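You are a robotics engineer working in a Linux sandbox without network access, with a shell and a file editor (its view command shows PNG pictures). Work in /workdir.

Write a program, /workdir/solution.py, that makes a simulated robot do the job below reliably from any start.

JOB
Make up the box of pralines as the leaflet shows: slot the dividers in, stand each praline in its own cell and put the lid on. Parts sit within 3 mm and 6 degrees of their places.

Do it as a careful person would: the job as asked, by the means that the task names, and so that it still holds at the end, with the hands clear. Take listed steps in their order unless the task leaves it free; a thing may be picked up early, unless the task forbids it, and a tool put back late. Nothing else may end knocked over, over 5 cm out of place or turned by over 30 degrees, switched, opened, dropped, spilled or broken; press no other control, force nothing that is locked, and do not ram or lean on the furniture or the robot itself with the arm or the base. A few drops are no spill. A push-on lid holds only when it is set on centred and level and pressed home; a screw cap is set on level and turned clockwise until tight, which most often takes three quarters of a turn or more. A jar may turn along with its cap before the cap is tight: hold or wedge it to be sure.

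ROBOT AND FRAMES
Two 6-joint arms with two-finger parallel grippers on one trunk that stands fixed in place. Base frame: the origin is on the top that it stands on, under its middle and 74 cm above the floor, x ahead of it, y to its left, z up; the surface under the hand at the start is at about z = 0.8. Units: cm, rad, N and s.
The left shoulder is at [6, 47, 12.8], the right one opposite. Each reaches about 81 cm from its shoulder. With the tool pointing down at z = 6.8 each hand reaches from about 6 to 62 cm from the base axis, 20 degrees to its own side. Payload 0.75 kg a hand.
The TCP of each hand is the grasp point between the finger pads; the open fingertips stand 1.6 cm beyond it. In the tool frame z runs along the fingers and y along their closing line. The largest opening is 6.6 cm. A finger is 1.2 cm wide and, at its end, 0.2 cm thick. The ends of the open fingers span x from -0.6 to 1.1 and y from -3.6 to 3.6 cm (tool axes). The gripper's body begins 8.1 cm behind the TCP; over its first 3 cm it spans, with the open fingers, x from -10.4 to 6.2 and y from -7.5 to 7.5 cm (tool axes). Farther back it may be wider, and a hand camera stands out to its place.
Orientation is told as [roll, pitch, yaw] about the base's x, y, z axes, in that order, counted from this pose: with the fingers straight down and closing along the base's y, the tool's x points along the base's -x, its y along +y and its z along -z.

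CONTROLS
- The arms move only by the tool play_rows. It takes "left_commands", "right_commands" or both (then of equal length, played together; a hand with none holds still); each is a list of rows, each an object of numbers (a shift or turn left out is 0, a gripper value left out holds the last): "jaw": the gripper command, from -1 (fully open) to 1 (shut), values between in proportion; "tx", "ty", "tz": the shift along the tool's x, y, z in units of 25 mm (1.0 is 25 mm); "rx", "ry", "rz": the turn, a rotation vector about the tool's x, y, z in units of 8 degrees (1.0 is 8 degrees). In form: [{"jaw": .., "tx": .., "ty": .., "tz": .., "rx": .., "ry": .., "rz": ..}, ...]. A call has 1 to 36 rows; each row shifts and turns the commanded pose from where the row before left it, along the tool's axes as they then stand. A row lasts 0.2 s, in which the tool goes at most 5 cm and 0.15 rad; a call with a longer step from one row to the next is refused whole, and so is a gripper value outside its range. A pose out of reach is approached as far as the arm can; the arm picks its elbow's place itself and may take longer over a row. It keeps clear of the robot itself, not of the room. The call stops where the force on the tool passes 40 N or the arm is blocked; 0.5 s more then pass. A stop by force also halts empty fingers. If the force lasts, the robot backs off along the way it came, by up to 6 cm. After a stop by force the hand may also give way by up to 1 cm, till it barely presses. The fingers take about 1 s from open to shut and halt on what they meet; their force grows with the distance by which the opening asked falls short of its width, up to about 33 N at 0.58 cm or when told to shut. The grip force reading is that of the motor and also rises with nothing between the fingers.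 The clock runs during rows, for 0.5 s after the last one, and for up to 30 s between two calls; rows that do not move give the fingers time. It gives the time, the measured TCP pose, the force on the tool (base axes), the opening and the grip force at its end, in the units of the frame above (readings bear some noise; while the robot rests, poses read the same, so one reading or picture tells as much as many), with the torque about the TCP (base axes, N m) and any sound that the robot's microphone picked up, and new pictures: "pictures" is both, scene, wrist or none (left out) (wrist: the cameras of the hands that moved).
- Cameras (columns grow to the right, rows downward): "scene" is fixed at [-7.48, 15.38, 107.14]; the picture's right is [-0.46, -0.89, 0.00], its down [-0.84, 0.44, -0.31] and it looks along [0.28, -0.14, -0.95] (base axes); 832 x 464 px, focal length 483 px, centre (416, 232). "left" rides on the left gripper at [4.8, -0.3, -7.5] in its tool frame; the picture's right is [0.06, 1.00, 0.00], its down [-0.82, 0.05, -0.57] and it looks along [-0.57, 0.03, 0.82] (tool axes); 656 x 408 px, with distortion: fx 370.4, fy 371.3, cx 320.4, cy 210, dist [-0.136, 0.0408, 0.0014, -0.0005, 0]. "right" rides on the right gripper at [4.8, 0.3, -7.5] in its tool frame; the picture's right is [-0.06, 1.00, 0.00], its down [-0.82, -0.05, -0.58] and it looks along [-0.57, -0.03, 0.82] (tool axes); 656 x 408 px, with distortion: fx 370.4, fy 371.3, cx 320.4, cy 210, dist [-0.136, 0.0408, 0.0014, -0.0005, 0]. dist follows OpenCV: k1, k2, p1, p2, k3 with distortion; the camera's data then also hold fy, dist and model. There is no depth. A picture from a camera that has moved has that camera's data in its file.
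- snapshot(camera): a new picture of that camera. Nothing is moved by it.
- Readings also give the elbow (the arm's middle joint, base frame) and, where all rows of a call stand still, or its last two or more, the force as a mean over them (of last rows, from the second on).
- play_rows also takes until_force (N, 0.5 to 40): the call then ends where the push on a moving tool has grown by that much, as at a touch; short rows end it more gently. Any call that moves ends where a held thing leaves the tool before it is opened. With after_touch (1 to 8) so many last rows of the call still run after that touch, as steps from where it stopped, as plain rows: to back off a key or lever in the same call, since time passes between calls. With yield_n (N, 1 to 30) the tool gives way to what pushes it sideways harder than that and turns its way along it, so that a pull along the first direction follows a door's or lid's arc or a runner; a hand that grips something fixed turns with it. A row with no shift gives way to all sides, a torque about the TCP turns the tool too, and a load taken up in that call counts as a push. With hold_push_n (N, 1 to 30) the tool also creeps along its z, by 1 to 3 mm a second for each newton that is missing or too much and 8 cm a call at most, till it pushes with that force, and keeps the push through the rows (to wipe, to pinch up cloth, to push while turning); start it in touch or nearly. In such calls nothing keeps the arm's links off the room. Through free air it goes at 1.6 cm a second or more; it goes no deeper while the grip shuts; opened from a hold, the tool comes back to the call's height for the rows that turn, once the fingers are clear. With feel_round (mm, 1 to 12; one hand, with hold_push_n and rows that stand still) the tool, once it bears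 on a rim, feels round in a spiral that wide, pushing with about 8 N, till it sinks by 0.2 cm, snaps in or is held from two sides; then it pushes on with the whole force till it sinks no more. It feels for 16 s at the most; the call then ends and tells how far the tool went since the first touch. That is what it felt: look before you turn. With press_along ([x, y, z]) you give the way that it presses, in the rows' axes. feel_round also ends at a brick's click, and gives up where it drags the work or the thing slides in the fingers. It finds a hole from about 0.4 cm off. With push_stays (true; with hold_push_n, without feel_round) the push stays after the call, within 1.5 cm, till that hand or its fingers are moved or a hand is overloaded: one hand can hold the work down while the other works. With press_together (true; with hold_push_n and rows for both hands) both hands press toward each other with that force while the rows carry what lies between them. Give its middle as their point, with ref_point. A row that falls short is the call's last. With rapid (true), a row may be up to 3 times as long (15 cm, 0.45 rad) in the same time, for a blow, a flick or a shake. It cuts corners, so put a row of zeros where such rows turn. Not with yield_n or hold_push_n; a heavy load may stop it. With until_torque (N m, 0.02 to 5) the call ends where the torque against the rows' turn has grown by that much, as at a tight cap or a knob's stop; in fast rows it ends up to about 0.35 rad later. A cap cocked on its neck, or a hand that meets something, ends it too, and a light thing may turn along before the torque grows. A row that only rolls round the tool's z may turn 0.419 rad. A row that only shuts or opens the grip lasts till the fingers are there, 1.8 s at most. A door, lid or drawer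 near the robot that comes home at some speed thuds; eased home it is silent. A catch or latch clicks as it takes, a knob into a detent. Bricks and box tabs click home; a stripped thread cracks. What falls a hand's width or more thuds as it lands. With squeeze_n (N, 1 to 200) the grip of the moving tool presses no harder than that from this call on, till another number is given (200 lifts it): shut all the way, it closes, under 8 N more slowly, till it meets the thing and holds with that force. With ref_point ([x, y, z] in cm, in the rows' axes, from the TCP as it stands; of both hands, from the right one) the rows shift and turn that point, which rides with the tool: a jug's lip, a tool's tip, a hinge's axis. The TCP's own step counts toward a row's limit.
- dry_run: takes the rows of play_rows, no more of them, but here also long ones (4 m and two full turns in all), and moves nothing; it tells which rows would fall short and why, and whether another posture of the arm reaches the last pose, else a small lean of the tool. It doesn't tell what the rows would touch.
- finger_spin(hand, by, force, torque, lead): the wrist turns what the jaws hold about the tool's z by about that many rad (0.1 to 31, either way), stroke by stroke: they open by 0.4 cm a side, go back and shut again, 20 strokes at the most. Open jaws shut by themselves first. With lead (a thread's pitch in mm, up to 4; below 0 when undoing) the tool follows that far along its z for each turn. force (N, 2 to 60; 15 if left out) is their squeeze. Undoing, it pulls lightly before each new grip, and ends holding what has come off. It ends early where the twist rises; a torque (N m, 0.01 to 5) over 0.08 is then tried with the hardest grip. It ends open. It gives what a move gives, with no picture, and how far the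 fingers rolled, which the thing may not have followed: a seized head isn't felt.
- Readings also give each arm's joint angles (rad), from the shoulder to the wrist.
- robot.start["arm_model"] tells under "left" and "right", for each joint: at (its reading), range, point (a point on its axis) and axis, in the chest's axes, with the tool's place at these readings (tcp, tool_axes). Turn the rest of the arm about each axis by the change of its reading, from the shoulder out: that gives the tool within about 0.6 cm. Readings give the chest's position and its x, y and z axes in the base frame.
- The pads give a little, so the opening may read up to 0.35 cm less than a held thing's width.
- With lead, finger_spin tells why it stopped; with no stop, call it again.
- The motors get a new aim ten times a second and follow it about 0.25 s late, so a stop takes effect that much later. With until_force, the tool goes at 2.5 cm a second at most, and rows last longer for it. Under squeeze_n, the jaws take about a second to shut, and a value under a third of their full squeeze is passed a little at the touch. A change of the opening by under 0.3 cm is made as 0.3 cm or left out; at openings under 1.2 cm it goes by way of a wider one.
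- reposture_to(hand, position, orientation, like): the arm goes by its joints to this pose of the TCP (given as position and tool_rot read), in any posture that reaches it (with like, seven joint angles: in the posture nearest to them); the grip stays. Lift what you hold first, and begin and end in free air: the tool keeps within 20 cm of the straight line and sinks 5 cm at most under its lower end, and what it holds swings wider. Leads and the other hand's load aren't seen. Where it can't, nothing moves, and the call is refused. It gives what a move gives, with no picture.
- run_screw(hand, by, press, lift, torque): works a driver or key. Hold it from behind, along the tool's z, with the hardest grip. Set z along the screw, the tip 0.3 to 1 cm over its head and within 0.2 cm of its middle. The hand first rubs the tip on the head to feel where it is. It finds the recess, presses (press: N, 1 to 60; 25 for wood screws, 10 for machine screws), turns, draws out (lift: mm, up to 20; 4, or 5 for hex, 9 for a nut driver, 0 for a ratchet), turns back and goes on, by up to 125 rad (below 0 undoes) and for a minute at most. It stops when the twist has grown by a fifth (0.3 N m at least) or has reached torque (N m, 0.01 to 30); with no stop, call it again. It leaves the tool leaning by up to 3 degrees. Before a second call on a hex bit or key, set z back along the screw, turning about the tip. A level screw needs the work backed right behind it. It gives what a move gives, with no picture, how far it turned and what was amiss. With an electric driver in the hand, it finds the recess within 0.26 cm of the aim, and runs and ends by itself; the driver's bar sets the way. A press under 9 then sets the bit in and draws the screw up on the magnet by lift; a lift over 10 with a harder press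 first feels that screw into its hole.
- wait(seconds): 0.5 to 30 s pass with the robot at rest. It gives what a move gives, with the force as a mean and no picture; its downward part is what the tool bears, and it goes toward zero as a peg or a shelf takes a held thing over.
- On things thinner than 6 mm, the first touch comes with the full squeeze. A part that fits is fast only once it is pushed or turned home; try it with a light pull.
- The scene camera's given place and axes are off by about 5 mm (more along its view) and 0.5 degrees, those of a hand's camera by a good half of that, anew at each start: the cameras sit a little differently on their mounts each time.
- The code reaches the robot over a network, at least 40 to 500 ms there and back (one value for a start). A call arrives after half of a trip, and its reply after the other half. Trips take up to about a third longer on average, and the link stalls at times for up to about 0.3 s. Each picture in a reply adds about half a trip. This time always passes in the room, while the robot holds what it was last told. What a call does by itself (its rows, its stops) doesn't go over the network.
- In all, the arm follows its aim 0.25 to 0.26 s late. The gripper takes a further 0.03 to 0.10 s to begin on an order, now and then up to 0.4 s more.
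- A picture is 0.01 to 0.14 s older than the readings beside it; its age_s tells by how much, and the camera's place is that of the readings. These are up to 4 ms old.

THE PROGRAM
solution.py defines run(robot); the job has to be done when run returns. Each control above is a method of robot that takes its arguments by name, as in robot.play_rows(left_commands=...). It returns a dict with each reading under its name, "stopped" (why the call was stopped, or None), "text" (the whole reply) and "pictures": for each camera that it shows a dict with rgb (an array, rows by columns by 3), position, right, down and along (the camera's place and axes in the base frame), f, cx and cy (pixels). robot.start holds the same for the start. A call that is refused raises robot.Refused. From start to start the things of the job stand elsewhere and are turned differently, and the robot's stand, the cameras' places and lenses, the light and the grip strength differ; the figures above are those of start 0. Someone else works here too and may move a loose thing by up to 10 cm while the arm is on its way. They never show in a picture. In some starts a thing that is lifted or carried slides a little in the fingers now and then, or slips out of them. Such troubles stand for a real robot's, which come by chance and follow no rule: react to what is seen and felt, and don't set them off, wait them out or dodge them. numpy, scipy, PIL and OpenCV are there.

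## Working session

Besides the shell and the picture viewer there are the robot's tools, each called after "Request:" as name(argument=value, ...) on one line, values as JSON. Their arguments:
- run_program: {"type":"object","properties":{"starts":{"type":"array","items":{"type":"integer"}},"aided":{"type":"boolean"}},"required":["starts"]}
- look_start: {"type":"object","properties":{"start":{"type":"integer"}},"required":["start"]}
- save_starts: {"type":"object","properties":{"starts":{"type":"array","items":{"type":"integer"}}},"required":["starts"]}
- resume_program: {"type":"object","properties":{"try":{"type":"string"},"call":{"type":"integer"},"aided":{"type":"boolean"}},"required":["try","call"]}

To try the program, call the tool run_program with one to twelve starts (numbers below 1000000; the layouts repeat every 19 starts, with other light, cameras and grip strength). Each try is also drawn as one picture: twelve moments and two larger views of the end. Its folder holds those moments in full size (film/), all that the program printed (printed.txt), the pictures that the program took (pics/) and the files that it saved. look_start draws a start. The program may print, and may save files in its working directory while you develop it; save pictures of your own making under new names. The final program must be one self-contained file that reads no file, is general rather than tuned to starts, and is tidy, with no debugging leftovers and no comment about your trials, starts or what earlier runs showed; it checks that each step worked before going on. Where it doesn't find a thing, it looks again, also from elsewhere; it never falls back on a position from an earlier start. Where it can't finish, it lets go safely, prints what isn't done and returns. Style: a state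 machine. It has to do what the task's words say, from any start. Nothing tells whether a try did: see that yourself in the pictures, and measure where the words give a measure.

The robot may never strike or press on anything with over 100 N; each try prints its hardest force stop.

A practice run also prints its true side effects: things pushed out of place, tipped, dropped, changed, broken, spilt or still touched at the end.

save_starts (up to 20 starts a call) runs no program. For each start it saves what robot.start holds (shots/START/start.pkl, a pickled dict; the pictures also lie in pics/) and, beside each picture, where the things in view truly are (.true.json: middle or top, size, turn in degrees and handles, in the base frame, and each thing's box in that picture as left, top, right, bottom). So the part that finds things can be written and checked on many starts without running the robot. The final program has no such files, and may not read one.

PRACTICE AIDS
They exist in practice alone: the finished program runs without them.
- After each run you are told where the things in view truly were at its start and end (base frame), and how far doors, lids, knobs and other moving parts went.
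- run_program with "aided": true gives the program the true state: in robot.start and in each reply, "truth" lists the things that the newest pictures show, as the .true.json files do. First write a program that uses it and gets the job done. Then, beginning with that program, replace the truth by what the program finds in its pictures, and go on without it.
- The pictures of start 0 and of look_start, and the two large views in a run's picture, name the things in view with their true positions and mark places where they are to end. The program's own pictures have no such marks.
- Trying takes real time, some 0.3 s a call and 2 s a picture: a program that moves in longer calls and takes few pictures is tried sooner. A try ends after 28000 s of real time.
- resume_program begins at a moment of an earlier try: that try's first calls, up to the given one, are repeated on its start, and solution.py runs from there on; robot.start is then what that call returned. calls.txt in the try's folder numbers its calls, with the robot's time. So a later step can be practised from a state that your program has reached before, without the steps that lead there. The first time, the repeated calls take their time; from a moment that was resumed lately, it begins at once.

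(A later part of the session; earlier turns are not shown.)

```bash
cd /workdir && ls && wc -l src/*.py && cat build.py && cat src/15_debug.py
```

```text
build.py
cherries.pkl
close.pkl
exp
exp1.py
exp2.py
exp3.py
exp4.py
exp5.py
o1
o2
o3
o4
pics
room_021_start117.pkl
room_021_start120.pkl
room_021_start125.pkl
room_021_start132.pkl
runs
shots
solution.py
src
src_019
start0
t1.py
t10.py
t11.py
t12.py
t13.py
t14.py
t15.py
t16.py
t17.py
t18.py
t19.py
t2.py
t20.py
t21.py
t22.py
t23.py
t24.py
t25.py
t26.py
t27.py
t28.py
t29.py
t3.py
t30.py
t31.py
t32.py
t33.py
t34.py
t35.py
t36.py
t37.py
t38.py
t39.py
t4.py
t40.py
t41.py
t5.py
t50.py
t51.py
t52.py
t6.py
t60.py
t61.py
t62.py
t63.py
t64.py
t65.py
t66.py
t67.py
t68.py
t69.py
t7.py
t70.py
t71.py
t72.py
t73.py
t74.py
t8.py
t9.py
tools
v
   101 src/10_geometry.py
    46 src/15_debug.py
   199 src/20_picture.py
   215 src/30_shapes.py
   247 src/35_pralines.py
   251 src/40_arm.py
    45 src/50_calibration.py
   159 src/60_room.py
   148 src/70_planning.py
   553 src/90_job.py
  1964 total
import sys,glob,re
final='final' in sys.argv
extra=[a for a in sys.argv[1:] if a.endswith('.py')]
parts=sorted(glob.glob('/workdir/src/[0-9]*.py'))
if extra: parts=[p for p in parts if not p.endswith('_job.py')]+extra
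if final: parts=[p for p in parts if 'debug' not in p]
txt='\n\n\n'.join(open(p).read().strip('\n') for p in parts)+'\n'
if final: txt=''.join(l for l in txt.splitlines(True) if not l.rstrip().endswith('#D'))
open('/workdir/lib_only.py' if 'lib' in sys.argv else '/workdir/solution.py','w').write(txt)
import pickle, time
np.set_printoptions(suppress=True, linewidth=200, precision=2)
LOG = []
LAGS = []
STATE = dict(tag="", truth=None, extra={})
def note(*a):
    print(*[round(x, 2) if isinstance(x, float) else x for x in a], flush=True)
def record(picture):
    a = picture.arm
    picture.index = len(LOG)
    LOG.append(dict(tag=STATE["tag"], cam=a.name if a else "scene", data={k: v for k, v in picture.data.items() if k != "rgb"},
                    sum=int(picture.data["rgb"].sum()), joints=picture.joints, opening=picture.opening, truth=STATE["truth"],
                    errors=a.joint_errors.copy() if a else None, mount=a.mount.copy() if a else None, extra=dict(STATE["extra"])))
class Spy:
    def __init__(s, robot):
        s.robot = robot; s.start = robot.start; s.Refused = robot.Refused; s.calls = 0; s.clock = 0; STATE['spy'] = s
    def __getattr__(s, name):
        def call(**k):
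            r = getattr(s.robot, name)(**k); s.calls += 1
            if r.get("truth"): STATE["truth"] = r["truth"]
            s.clock = r.get("clock", s.clock)
            return r
        return call
    def save(s):
        pickle.dump(({k: v for k, v in s.start.items() if k != "pictures"}, LOG), open("log.pkl", "wb")); pickle.dump(LAGS, open("lags.pkl", "wb"))
def mm(v): return np.asarray(v) * np.repeat([10, 57.3], 3)
def saving(run):
    def wrapped(robot):
        try: run(robot)
        finally:
            STATE["spy"].save(); note("calls", STATE["spy"].calls, "clock", STATE["spy"].clock); print(" " * 3000)
    return wrapped
PEEK, DROPS = False, 0.22
def peek(arm, label):
    if PEEK and STATE["truth"] is not None:
        tag = STATE["tag"]; STATE["tag"] = f"peek {label} {tag}"; arm.look(); STATE["tag"] = tag
def test_drop(job, arm, rise, height, load):
    rng = STATE.setdefault("rng", np.random.default_rng(int(abs(job.robot.start["left_position"][0]) * 1000)))
    if not DROPS or not job.holds() or not job.plan.cell or rng.random() > (0.5 if len(load) else DROPS) or STATE.get("dropped", 0) >= 3 + bool(len(load)) or STATE.get("lid dropped"): return
    STATE["dropped"] = STATE.get("dropped", 0) + 1; STATE["lid dropped"] = bool(len(load))
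    a, b = arm.pose, shift(z=rise) @ job.plan.goal @ job.grip
    share = rng.choice([1, 1, rng.uniform(0.3, 1)])
    polar = arm.chain.to_polar(a) * (1 - share) + share * arm.chain.to_polar(b); polar[2] = max(polar[2], height)
    arm.travel(job.room.make_way(shift(*rng.uniform(-1.5, 1.5, 2)) @ arm.chain.from_polar(polar), load), height, 2.2, load)
    note("  TEST DROP", job.thing.kind.name, float(share), arm.pose[:3, 3])
    arm.open_to(WIDEST)
```

```bash
cd /workdir && cat src/90_job.py
```

```text
# ---------------------------------------------------------------- the job

PATIENCE = 24  # so many setbacks without progress end the job
SURE = 1000  # the merit of a thing whose place is known
SURVEY = {"left": [(14, 14, 0.3), (36, 4, 0.5), (46, 20, 0.3), (44, 38, 0), (22, 30, 0.3)],
          "right": [(14, -10, -0.3), (36, -6, -0.5), (46, -20, -0.3), (44, -42, 0), (28, -44, 0), (22, -26, -0.3)]}


class Job:
    def __init__(self, robot):
        self.robot = robot
        self.left, self.right = self.arms = [Arm(robot, "left"), Arm(robot, "right")]
        self.calibration = Calibration(self.arms)
        self.slotted, self.filled, self.unchecked, self.askew, self.things = [], [], [], [], []
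        self.box_checked, self.lid_fell, self.lid_on = True, False, False
        self.surveys = self.setbacks = self.centrings = 0
        self.room = self.pictures = self.thing = self.plan = self.grip = self.lid_home = None

    def progress(self):
        return len(self.slotted) + len(self.filled) - len(self.unchecked)

    # ---- looking

    def park(self, arm):
        arm.travel(tool_at((33, 42 * arm.side, 26), 0, 0.1), 18)

    def employ(self, arm):
        """Have the other hand out of the way."""
        other = self.right if arm is self.left else self.left
        if distance(other.pose[:3, 3], (33, 42 * other.side)) > 3 or other.pose[2, 3] < 20:
            self.park(other)

    def overview(self):
        """Pictures from the scene camera and from both hands, wherever they are."""
        scene = Picture(self.robot.snapshot(camera="scene")["pictures"]["scene"])
        record(scene)  #D
        return [scene] + [arm.look() for arm in self.arms]

    def sight(self, arm, name, shape, view, span=1.0):
        """Look at a fixed thing from a viewpoint and, if it is there, calibrate by it."""
        arm.travel(arm.viewpoint(self.calibration.pose_of(name)[:3, 3] + 2 * UP, *view), 8)
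        picture = arm.look()
        pose = invert(picture.pose) @ self.calibration.pose_of(name)
        fit = shape.search(picture, pose, span)
        note(name, arm.name, picture.index, fit.share, fit.agreeing, mm(difference(picture.pose @ fit.pose, self.calibration.pose_of(name))))  #D
        if fit.share > 0.75 and fit.agreeing > 60:
            self.calibration.add(name, picture, fit)
            return True
        return False

    def locate(self, picture, name, shape):
        """The pose of a fixed thing as a hand sees it from where it is now."""
        expected = self.calibration.pose_of(name)
        fit = shape.fit(picture, invert(picture.pose) @ expected, (0.15, 0.006), (6, 4, 3, 2))
        note("  locate", name, picture.index, fit.share, fit.agreeing, mm(difference(picture.arm.pose, picture.pose @ fit.pose @ invert(expected) @ picture.arm.pose))[:3])  #D
        return picture.pose @ fit.pose if fit.agreeing > 25 else expected

    # ---- states

    def set_up_cameras(self):
        for arm in self.arms:
            self.park(arm)
            wide = arm.look()
            arm.open_to(1.4)
            arm.mount = fit_mount([wide, arm.look()], arm.mount)
            arm.open_to(WIDEST)
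        return self.find_box

    def find_box(self):
        self.pictures = self.overview()
        patches = sorted((patch for p in self.pictures for patch in blue_patches(p)), key=lambda patch: -patch[3])
        for patch in patches[:4]:
            self.calibration.places["box"] = np.array(patch[:3])
            if self.sight(self.right, "box", BoxShape(), (32, 0, -0.1), 3.5):
                return self.calibrate
        raise Setback("the box was not found")

    def calibrate(self):
        for arm in (self.right, self.left):
            seen = arm is self.right or self.sight(arm, "box", BoxShape(), (32, 0, -0.1), 3.5)
            for view in ((27, -0.6, 0), (25, 0.7, 0), (24, 0, 0.3)):
                seen += self.sight(arm, "box", BoxShape(), view, (3.5, 2, 1, 1)[seen])
            if seen < 3:
                raise Setback(f"the {arm.name} hand does not see the box well")
            if arm is self.right:
                self.park(arm)
        return self.survey

    def survey(self):
        """Look over the whole table with both hands, each time from somewhat different places."""
        STATE["tag"] = "survey"  #D
        self.pictures, swing, aside = [], 0.4 * np.sin(2.2 * self.surveys), 9 * np.sin(1.3 * self.surveys) ** 3
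        self.surveys += 1
        for arm in (self.left, self.right):
            self.employ(arm)
            for x, y, twist in SURVEY[arm.name]:
                arm.travel(arm.viewpoint(np.array([x, y + aside * arm.side, 0.0]), 35, twist + swing, -0.25), 18)
                self.pictures.append(arm.look())
        self.park(self.right)
        self.room = self.left.room = self.right.room = Room(self.pictures, self.calibration.pose_of("box"))
        self.things = self.room.spot(self.pictures)
        self.room.bow = next((thing.place for thing in self.things if thing.kind is LID), None)
        note("things", [(t.kind.name[:2], round(float(t.merit)), t.place[:2].round()) for t in self.things])  #D
        return self.find_rack if len(self.slotted) < len(DIVIDERS) else self.choose

    def find_rack(self):
        box, shape = self.calibration.places["box"], RackShape(DIVIDERS)
        patches = [patch for p in self.pictures for patch in wooden_patches(p) if distance(patch, box) > 15]
        for patch in sorted(patches, key=lambda patch: distance(patch, box))[:4]:
            self.calibration.places["rack"] = np.r_[patch[:2], box[2]]
            if self.sight(self.left, "rack", shape, (28, 0, -0.1), 3) and self.sight(self.left, "rack", shape, (22, -0.9, 0)):
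                return self.post_watch
        raise Setback("the rack was not found")

    def divider_grip(self, divider):
        """The tool's pose in the divider's frame: as upright as the arm's reach allows."""
        slot = shift(z=4) @ self.calibration.pose_of("box") @ divider.in_box
        pinch = shift(0, -1.0 if divider.long else 0, DIVIDER_HEIGHT - 0.95)
        grips = [pinch @ tool_at((0, 0, 0), -np.pi / 2, lean) @ shift(-0.22, 0, -1.55) for lean in np.radians([0, 8, 16, 24, 30])]
        return next((grip for grip in grips if self.left.chain.reaches(slot @ grip, 2.5)), grips[-1])

    def post_watch(self):
        """Set the right hand where it sees the face of the next dividers and is out of the left one's way."""
        box, long = self.calibration.pose_of("box"), DIVIDERS[len(self.slotted)].long
        work = [shift(z=rise) @ box @ d.in_box @ self.divider_grip(d) for d in DIVIDERS if d.long == long for rise in (0, d.show_height + 1)]
        twist = self.calibration.places["box"][2] + (0.7 if long else 1.5) - bearing(box[:3, 3] - self.right.chain.shoulder)
        views = [self.right.viewpoint(box[:3, 3] + 2.5 * UP, gap, twist, 0.25) for gap in range(28, 46)]
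        view = next((view for view in views if min(gap_between_hands(view, pose) for pose in work) > 5), views[-1])
        note("watch gap", 28 + [v is view for v in views].index(True))  #D
        self.right.travel(view, 14)
        return self.take_divider

    def take_divider(self):
        divider, arm = DIVIDERS[len(self.slotted)], self.left
        STATE["tag"] = f"div{len(self.slotted)}"  #D
        grip = self.divider_grip(divider)
        arm.open_to(1.8)
        arm.travel(shift(z=1.6) @ self.calibration.pose_of("rack") @ divider.in_rack @ grip, 8)
        slot = self.locate(arm.look(), "rack", RackShape(DIVIDERS[len(self.slotted):])) @ divider.in_rack
        arm.approach(slot @ grip, 0.12, 3, UP)
        arm.squeeze(200)
        note("  grip", arm.opening, arm.grip_force)  #D
        self.grip = to_pose(to_vector(invert(slot) @ arm.pose @ invert(grip)) * [0, 1, 1, 1, 0, 0]) @ grip
        arm.move(shift(z=3) @ arm.pose, speed=1)
        return self.slot_divider

    def watch_divider(self, divider, box, expected, spans=()):
        """Fit the divider as the right hand sees it, near an expected pose in the box."""
        picture, tool = self.right.look(), invert(box) @ self.left.pose
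        seen = invert(picture.pose) @ self.locate(picture, "box", BoxShape(self.slotted))
        fit = fit_divider(picture, seen, self.slotted, divider, expected, tool, spans)
        LOG[-1]["extra"] = dict(box=seen, div=fit.pose, k=len(self.slotted), tool=tool)  #D
        note("  watch", fit.share, fit.agreeing, "slip", mm(to_vector(self.grip @ invert(tool) @ fit.pose))[1:4], "at", mm(to_vector(invert(divider.in_box) @ fit.pose)))  #D
        return fit

    def slot_divider(self):
        """Lead the lower end of the tilted divider into its slot and against the wall, then level the divider down."""
        divider, arm = DIVIDERS[len(self.slotted)], self.left
        box, tilt = self.calibration.pose_of("box"), 0.5 / divider.half_length
        aside = min(0.07 + 0.01 * self.setbacks, 0.13) * np.sin(2.4 * self.setbacks)

        def tool_for(along, height, pitch, slot=divider.in_box):
            return box @ slot @ shift(aside, along, height) @ turn(x=pitch) @ self.grip

        def miss(goal):
            return difference(arm.pose, goal)[:3] @ (box @ divider.in_box)[:3, :3]

        arm.travel(tool_for(0.3, divider.show_height, tilt, (divider if divider.long else DIVIDERS[2]).in_box), min(9, arm.pose[2, 3] + 1))
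        box = self.locate(arm.look(), "box", BoxShape(self.slotted))
        tool = invert(box) @ arm.pose
        held = self.watch_divider(divider, box, tool @ invert(self.grip), (0.6, 1.5))
        if held.share < 0.45 or held.agreeing < 25:
            raise Setback("the divider does not show in the fingers", self.take_divider if arm.opening < 0.04 else None)
        slip = to_vector(invert(held.pose) @ tool @ invert(self.grip)) * [0, 1, 1, 1, 0, 0]
        self.grip = to_pose(slip * np.where(np.abs(slip) < [1, 0.15, 0.15, 0.008, 1, 1], 0.5, 1)) @ self.grip
        if not divider.long:
            arm.move(tool_for(0.3, 3.5, tilt))
            box = self.locate(arm.look(), "box", BoxShape(self.slotted))
        above, inside = tool_for(0.2, 2.75, tilt), tool_for(-0.2, 1.45, tilt)
        arm.approach(above, origin=unit(difference(above, inside)[:3]))
        arm.move(inside, speed=0.2, trust=0)
        note("  P2", 10 * miss(inside), arm.reply["left_wrist_force"])  #D
        aside -= 0.8 * miss(inside)[0]
        arm.move(tool_for(-0.22, 0.95, 0.8 * tilt), tool_for(-0.03, 0.45, 0), speed=0.2, trust=0)
        note("  P3", 10 * (miss(tool_for(-0.03, 0.45, 0)) + [aside, 0, 0]), arm.reply["left_wrist_force"])  #D
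        if miss(tool_for(0, 0.45, 0))[2] < 0.35:
            arm.move(tool_for(0.03, -0.45, 0), speed=0.25, trust=0)
            arm.bear_down(14 if miss(tool_for(0, 0, 0))[2] > 0.1 else 9)
        note("  P4", mm(to_vector(invert(box @ divider.in_box) @ arm.pose @ invert(self.grip))), arm.reply["left_wrist_force"])  #D
        if miss(tool_for(0, 0, 0))[2] > 0.3 or not is_seated(divider, self.watch_divider(divider, box, divider.in_box)):
            arm.move(tool_for(0, 3.3, 0), speed=0.6, trust=0)
            raise Setback("the divider did not go into its slots")
        arm.open_to(1.3)
        arm.move(shift(z=4) @ arm.pose, speed=1)
        self.slotted.append(divider)
        if len(self.slotted) == len(DIVIDERS):
            return self.choose
        return self.take_divider if DIVIDERS[len(self.slotted)].long == divider.long else self.post_watch

    # ---- pralines and lid

    def seat(self, cell):
        """The pose of what belongs in a cell, or of the lid."""
        if cell == ON_TOP:
            return self.room.box @ shift(z=LID.seat_height) @ turn(z=np.pi / 2)
        return self.room.box @ shift(*cell, PATTERN[cell].seat_height)

    def free_seats(self, kind):
        """Where a thing of a kind is wanted, by cell. A lid that has fallen is first laid flat where it came from."""
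        if kind is LID:
            return {None: self.lid_home} if self.lid_fell else {ON_TOP: self.seat(ON_TOP)}
        return {cell: self.seat(cell) for cell in PATTERN if PATTERN[cell] is kind and cell not in self.filled}

    def seated(self):
        return [Thing(PATTERN[cell], self.seat(cell)) for cell in self.filled]

    def fill(self, cell):
        self.filled.append(cell)
        self.unchecked.append(cell)
        self.box_checked &= len(self.filled) < len(PATTERN)

    def see_box(self, picture, *held):
        """The box as it shows in a picture, with all that is in it and with things held over it."""
        pralines = [apply(invert(self.room.box), thing.place) for thing in self.seated() + list(held)]
        return self.locate(picture, "box", BoxShape(self.slotted, pralines))

    def look_at(self, arm, place):
        """A picture of a place; at the box it is anchored to the box."""
        picture = arm.look()
        if self.room.at_box(place):
            picture.anchor(self.see_box(picture), self.room.box)
            LOG[-1]["anchor"] = picture.box, picture.correction  #D
        return picture

    def close_views(self, arm, place, back):
        """Three poses from which a hand sees a place, from as different sides as are handy."""
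        outward = bearing(place - arm.chain.shoulder)
        views = [(tool_at(place, outward + twist, lean) @ shift(back - 5.5, 0, -back), 0.04 * twist ** 2 + 0.5 * lean ** 2)
                 for twist, lean in product(np.linspace(-1.6, 1.6, 9), (-0.2, 0, 0.2, 0.4, 0.55))]
        views = [(pose, cost) for pose, cost in views if arm.chain.reaches(pose) and self.room.is_clear(pose)]
        if not views:
            return [arm.viewpoint(place, 2 * back + 12, twist, 0.1) for twist in (0, -0.7, 0.7)]
        rays, costs = unit(np.array([place - (pose @ arm.mount)[:3, 3] for pose, _ in views])), np.array([cost for _, cost in views])
        chosen = [costs.argmin()]
        while len(chosen) < 3:
            chosen.append((np.linalg.norm(rays[:, None] - rays[chosen], axis=2).min(1).clip(0, 0.45) - costs).argmax())
        return [views[k][0] for k in chosen]

    def study(self, place, back=7, arm=None):
        """Three pictures of a place from close by, with the hand last used unless the other is much nearer."""
        arm = arm or min(self.arms, key=lambda arm: distance(arm.chain.shoulder, place) - 20 * (arm is self.plan.arm))
        self.employ(arm)
        arm.open_to(WIDEST)
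        pictures = []
        for view in self.close_views(arm, place, back):
            arm.travel(view, 8.5 + 3 * self.lid_fell)
            pictures.append(self.look_at(arm, place))
        return pictures

    def confirm(self, pictures, spotted):
        """The loose things that are truly where some were spotted."""
        found = [search_body(pictures, thing.kind, self.room.guesses(thing)) for thing in spotted]
        note("  confirm", pictures[0].index, [(t.kind.name[:2], round(float(t.merit), 1), t.place, round(np.degrees(tilt_of(t.pose)))) for t in found])  #D
        return surest([thing for thing in found if thing.merit * thing.colour_share(pictures) > 0.7 * thing.kind.least_merit
< truncated lines 265-279 >
...ecked = Thing(kind, np.eye(4)), kind is LID
            raise Setback(f"no {kind.name} is in sight", self.survey)
        return self.inspect

    def inspect(self):
        """Look at the chosen thing from close by, and plan its move."""
        kind, place = self.thing.kind, self.thing.place
        STATE["tag"] = f"inspect {kind.name}"  #D
        self.things = [thing for thing in self.things if thing is not self.thing]
        rough = self.plan_move(self.arms)
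        if rough is None:
            raise Setback(f"a {kind.name} is out of reach", self.choose)
        arm = rough.arm
        pictures = self.study(place, 12 if kind is LID else 7, arm)
        spotted = [thing for thing in self.room.spot(pictures, self.seated()) if thing.kind is kind or not self.room.at_box(thing.place)]
        near = [thing for thing in spotted if distance(thing.place, place) < 6]
        if not any(thing.kind is kind and distance(thing.place, place) < 0.8 for thing in near):
            near.append(Thing(kind, shift(*place)))
        near = self.confirm(pictures, near)
        note("  expected", place)  #D
        self.thing = min((thing for thing in near if thing.kind is kind), key=lambda thing: distance(thing.place, place), default=None)
        if self.thing is None:
            self.thing = Thing(kind, shift(*place))
            arm.travel(arm.viewpoint(place, 32, 0, -0.25), 8.5)
            self.things = distinct([thing for thing in self.room.spot([arm.look()]) if distance(thing.place, place) > 2] + self.things)
            raise Setback(f"the {kind.name} is not where it was", self.choose)
        for cell, seat in self.free_seats(kind).items():
            if cell in PATTERN and stands_in(self.thing, seat):
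                self.fill(cell)
                return self.choose
        self.things = distinct([self.thing] + near + self.things + [thing for thing in spotted if not self.room.at_box(thing.place)])
        plan = self.plan_move([arm]) or self.plan_move(self.arms)
        if plan is None:
            self.thing.merit = 0
            raise Setback(f"no way was found to move the {kind.name}", self.choose)
        self.plan = plan
        note("  plan", plan.arm.name, float(plan.cost), plan.cell, plan.goal[:3, 3], "open", float(plan.opening), np.degrees([tilt_of(plan.goal)]), [np.degrees(plan.arm.chain.to_polar(x @ plan.grip)[3:]) for x in (self.thing.pose, plan.goal)])  #D
        return self.take

    def holds(self):
        return 1.5 < self.plan.arm.opening < 2 * self.thing.kind.body.radius + 0.6

    def take(self):
        arm, kind = self.plan.arm, self.thing.kind
        STATE["tag"] = f"take {kind.name}"  #D
        self.employ(arm)
        arm.open_to(self.plan.opening)
        arm.travel(shift(z=3) @ self.thing.pose @ self.plan.grip, 7.5)
        picture = self.look_at(arm, self.thing.place)
        seen = refine_body([picture], kind, [self.thing.pose], (0.3, 0.3, 0.05, 0.002, 0.002, 0.002 if kind in ROUND else 0.05))
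        note("  before", len(LOG) - 1, float(seen.merit), mm(difference(seen.pose, self.thing.pose)))  #D
        LOG[-1]["extra"] = dict(kind=kind.name, pose=seen.pose)  #D
        if seen.merit < 0.5 * kind.least_merit:
            raise Setback(f"the {kind.name} has moved", self.inspect)
        pose = invert(picture.correction) @ seen.pose
        if kind is LID and self.lid_home is None:
            self.lid_home = stood_up(pose)
        arm.approach(pose @ self.plan.grip, 0.1, 3)
        arm.squeeze(kind.squeeze)
        note("  grip", arm.opening, arm.grip_force)  #D
        if not self.holds():
            arm.open_to(self.plan.opening)
            arm.lift_off()
            raise Setback(f"the fingers missed the {kind.name}", self.inspect)
        self.grip = invert(pose) @ arm.pose
        self.grip = self.grip @ shift(y=invert(self.grip)[1, 3])
        self.grip[:3, :3] = self.plan.grip[:3, :3]
        arm.move(shift(z=3) @ arm.pose, speed=1)
        self.things = [thing for thing in self.things if thing is not self.thing]
        self.box_checked &= kind is LID or not self.room.at_box(self.thing.place)
        return self.put_lid if kind is LID else self.put

    def hover(self, rise, height, load=()):
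        """Carry the thing to some way over its goal; give a picture of it, and its pose if it has not slid."""
        arm, kind = self.plan.arm, self.thing.kind
        test_drop(self, arm, rise, height, load)  #D
        if self.holds():
            arm.travel(shift(z=rise) @ self.plan.goal @ self.grip, height, 2.2, load)
        if not self.holds():
            arm.open_to(WIDEST)
            self.box_checked, self.lid_fell = False, kind is LID
            raise Setback(f"the {kind.name} slipped out of the fingers", self.survey)
        return arm.look(), arm.pose @ invert(self.grip)

    def turn_back(self):
        """Change the plan so that the thing is set down where it came from."""
        self.plan.goal, self.plan.cell = shift(z=0.25) @ self.thing.pose, None
        raise Setback(f"the {self.thing.kind.name} has turned in the fingers")

    def put(self):
        """Lower the praline to the table, or as deep into its cell as the fingers fit between the dividers."""
        arm, kind, cell, goal = self.plan.arm, self.thing.kind, self.plan.cell, self.plan.goal
        STATE["tag"] = f"put {kind.name}"  #D
        picture, expected = self.hover(3, 8)
        held = refine_body([picture], kind, [expected], (0.06, 0.06, 0.3, 0.002, 0.002, 0.002))
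        note("  held", picture.index, float(held.merit), arm.opening, mm(difference(held.pose, expected)))  #D
        LOG[-1]["extra"] = dict(kind=kind.name, pose=held.pose)  #D
        if cell and kind is not CHERRY and tilt_of(search_body([picture], kind, [held.place]).pose) > 0.25:
            self.turn_back()
        if held.merit > 0.35 * kind.least_merit:
            self.grip = invert(held.pose) @ arm.pose
        rise = max(0.1, self.room.least_rise(goal @ self.grip, arm.opening + 0.1))
        if cell:
            goal = self.see_box(picture, held) @ invert(self.room.box) @ goal
        arm.approach(shift(z=rise + 0.45) @ goal @ self.grip, 0.06 if cell else 0.15)
        arm.move(shift(z=rise) @ goal @ self.grip, speed=0.25, trust=0)
        note("  down", float(rise), mm(difference(arm.pose, shift(z=rise) @ goal @ self.grip))[:3], arm.reply[f"{arm.name}_wrist_force"])  #D
        peek(arm, "low")  #D
        return self.release

    def put_lid(self):
        """Lower the lid straight onto the box, or onto the table, and press it lightly."""
        arm, goal = self.plan.arm, self.plan.goal
        STATE["tag"] = "put lid"  #D
        picture, expected = self.hover(4.5, 11, apply(invert(self.grip), LID_OUTLINE))
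        held = refine_body([picture], LID, [expected @ turn(z=yaw) for yaw, in lattice((0.3, 0.05))], (0.15, 0.15, 0.15, 0.03, 0.03, 0.06), 0)
        note("  held", picture.index, float(held.merit), arm.opening, mm(difference(held.pose, expected)))  #D
        LOG[-1]["extra"] = dict(kind=LID.name, pose=held.pose)  #D
        slid = difference(held.pose, expected)
        if self.plan.cell and (held.merit < LID.least_merit or np.hypot(*slid[3:5]) > 0.09):
            self.turn_back()
        if held.merit > LID.least_merit:
            self.grip = invert(nudge(expected, slid * [1, 1, 1, 0, 0, 1])) @ arm.pose
        if self.plan.cell:
            goal = self.see_box(picture) @ invert(self.room.box) @ goal
        arm.approach(shift(z=2.5) @ goal @ self.grip, origin=1.4 * UP)
        arm.move(shift(z=-0.25) @ goal @ self.grip, speed=0.3, trust=0)
        note("  lid", mm(difference(arm.pose, goal @ self.grip)), arm.reply[f"{arm.name}_wrist_force"])  #D
        return self.release

    def release(self):
        arm, kind, cell = self.plan.arm, self.thing.kind, self.plan.cell
        arm.open_to(arm.opening + (0.34 if cell in PATTERN else 1.2))
        peek(arm, "open")  #D
        arm.lift_off()
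        if cell == ON_TOP:
            return self.check_lid
        if cell:
            self.fill(cell)
        else:
            self.things.append(Thing(kind, stood_up(self.plan.goal), SURE))
            self.lid_fell = False
            self.setbacks += 1
        return self.choose

    def check_cell(self):
        """See that a praline stands upright in the middle of its cell."""
        cell = self.unchecked[-1]
        kind, seat = PATTERN[cell], self.seat(cell)
        STATE["tag"] = f"check {kind.name}"  #D
        self.thing = search_body(self.study(seat[:3, 3]), kind, [seat[:3, 3]])
        LOG[-1]["extra"] = dict(kind=kind.name, pose=self.thing.pose, cell=cell)  #D
        note("  CELL", kind.name, cell, len(LOG) - 1, float(self.thing.merit), mm(offset_from(seat, self.thing)), np.array(STATE["rival"]))  #D
        if stands_in(self.thing, seat) and not is_centred(self.thing, seat) and self.centrings < 6:
            return self.centre
        self.unchecked.pop()
        self.centrings = 0
        if not stands_in(self.thing, seat):
            self.filled.remove(cell)
            self.box_checked = False
            raise Setback(f"a {kind.name} does not stand in its cell", self.choose)
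        self.askew = [other for other in self.askew if other != cell] + [cell] * (not is_centred(self.thing, seat, 0.29))
        return self.choose

    def centre(self):
        """Push a praline into the middle of its cell by closing the fingers on its top."""
        kind, seat = self.thing.kind, self.seat(self.unchecked[-1])
        STATE["tag"] = f"centre {kind.name}"  #D
        self.centrings += 1
        offset = offset_from(seat, self.thing)
        across = bearing(seat[:3, 0]) + bearing(offset) - (0 if kind in ROUND else wrap(bearing(offset), np.pi / 2))
        opening = kind.body.width(self.thing.pose, turn(z=across)[:3, 0]) + 2 * np.hypot(*offset[:2]) + 0.4
        planner = Planner(self.room, self.arms, Thing(kind, seat), [])
        plan = best_plan(plan for arm in self.arms for plan in planner.pinches(arm, across, opening))
        if plan is None:
            return self.check_cell
        self.plan, arm = plan, plan.arm
        rise = self.room.least_rise(seat @ plan.grip, opening)
        self.employ(arm)
        arm.open_to(opening)
        arm.travel(shift(z=3) @ seat @ plan.grip, 8)
        arm.approach(invert(self.look_at(arm, seat[:3, 3]).correction) @ shift(z=rise) @ seat @ plan.grip, 0.06)
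        peek(arm, "around")  #D
        arm.squeeze(kind.squeeze)
        note("  centre", arm.name, float(rise), arm.opening, arm.grip_force)  #D
        peek(arm, "pinched")  #D
        arm.open_to(arm.opening + 0.5)
        arm.lift_off()
        return self.check_cell

    def check_box(self):
        """See that all that was put into the box is still in its place, and that nothing else has got into it."""
        STATE["tag"] = "check box"  #D
        pictures = self.study(self.room.box[:3, 3] + RIM * UP, 12)
        spotted = [thing for thing in self.room.spot(pictures, self.seated()) if thing.kind is not LID and self.room.at_box(thing.place)]
        strays = [Thing(stray.kind, stray.pose, SURE) for stray in self.confirm(pictures, spotted)]
        strays += [Thing(self.thing.kind, self.seat(cell), SURE) for cell in PATTERN
                   if cell not in self.filled and not self.room.is_empty(cell, pictures)]
        self.things = distinct(strays + self.things)
        for cell in self.filled:
            seen = search_body(pictures, PATTERN[cell], [self.seat(cell)[:3, 3]])
            note("  AUDIT", PATTERN[cell].name, cell, pictures[0].index, float(seen.merit), mm(offset_from(self.seat(cell), seen)), np.array(STATE["rival"]))  #D
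            if not (stands_in(seen, self.seat(cell)) and is_centred(seen, self.seat(cell), 0.24)):
                self.unchecked.append(cell)
        self.box_checked = True
        return self.choose

    def check_lid(self):
        """See that the lid is down on the box, square and in the middle."""
        STATE["tag"] = "check lid"  #D
        seat = self.seat(ON_TOP)
        lid = search_body(self.study(seat[:3, 3], 12), LID, [seat[:3, 3]])
        note("  LID", len(LOG) - 3, float(lid.merit), mm(offset_from(seat, lid)), np.array(STATE["rival"]))  #D
        if stands_in(lid, seat) and is_centred(lid, seat, 0.24) and offset_from(seat, lid)[2] < 0.3:
            self.lid_on = True
            return None
        self.lid_fell = lid.merit < LID.least_merit or distance(lid.place, seat[:3, 3]) > 1
        self.box_checked = not self.lid_fell
        self.things = [lid]
        raise Setback("the lid does not sit on the box", self.choose)

    def finish(self):
        """Set down what is still held, clear the hands and tell what is not done."""
        for arm in self.arms:
            try:
                if arm.taken_at is not None:
                    arm.travel(shift(z=0.3) @ arm.taken_at, 11, 2.2)
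                    arm.open_to(arm.opening + 0.6)
                    arm.lift_off()
                self.park(arm)
            except Setback as setback:
                print(setback)
        missing = {"dividers not slotted in": len(DIVIDERS) - len(self.slotted), "pralines not in their cells": len(PATTERN) - len(self.filled),
                   "pralines not seen to be in the middle of their cells": len(set(self.unchecked + self.askew)), "lid not on": int(not self.lid_on)}
        print("Not done: " + "; ".join(f"{what}: {count}" for what, count in missing.items() if count) if any(missing.values()) else "The box is made up.")


def is_seated(divider, fit):
    offset = to_vector(invert(divider.in_box) @ fit.pose)
    return fit.share > 0.4 and offset[2] + abs(offset[3]) * divider.half_length < 0.22


def offset_from(seat, thing):
    """How a thing is shifted and turned from a seat, leaving out turns that make no difference to it."""
    offset = to_vector(invert(seat) @ stood_up(thing.pose))
    offset[5] = 0 if thing.kind in ROUND else wrap(offset[5], np.pi if thing.kind is LID else np.pi / 2)
    return offset


def stands_in(thing, seat):
    return (thing.merit > 0.7 * thing.kind.least_merit and tilt_of(thing.pose) < UPRIGHT
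            and np.linalg.norm(thing.place - seat[:3, 3]) < 1.1)


def is_centred(thing, seat, tolerance=0.2):
    offset = offset_from(seat, thing)
    return np.hypot(*offset[:2]) < tolerance and abs(offset[5]) < 0.3 * tolerance


def run(robot):
    robot = Spy(robot)  #D
    job = Job(robot)
    state, progress = job.set_up_cameras, 0
    while state and job.setbacks < PATIENCE:
        try:
            note("STATE", state.__name__, robot.calls, robot.clock)  #D
            state = state()
        except Setback as setback:
            print("Setback:", setback)
            state = setback.state or state
            job.setbacks += 1
        if job.progress() > progress:
            progress, job.setbacks = job.progress(), 0
    job.finish()
run = saving(run)  #D
```

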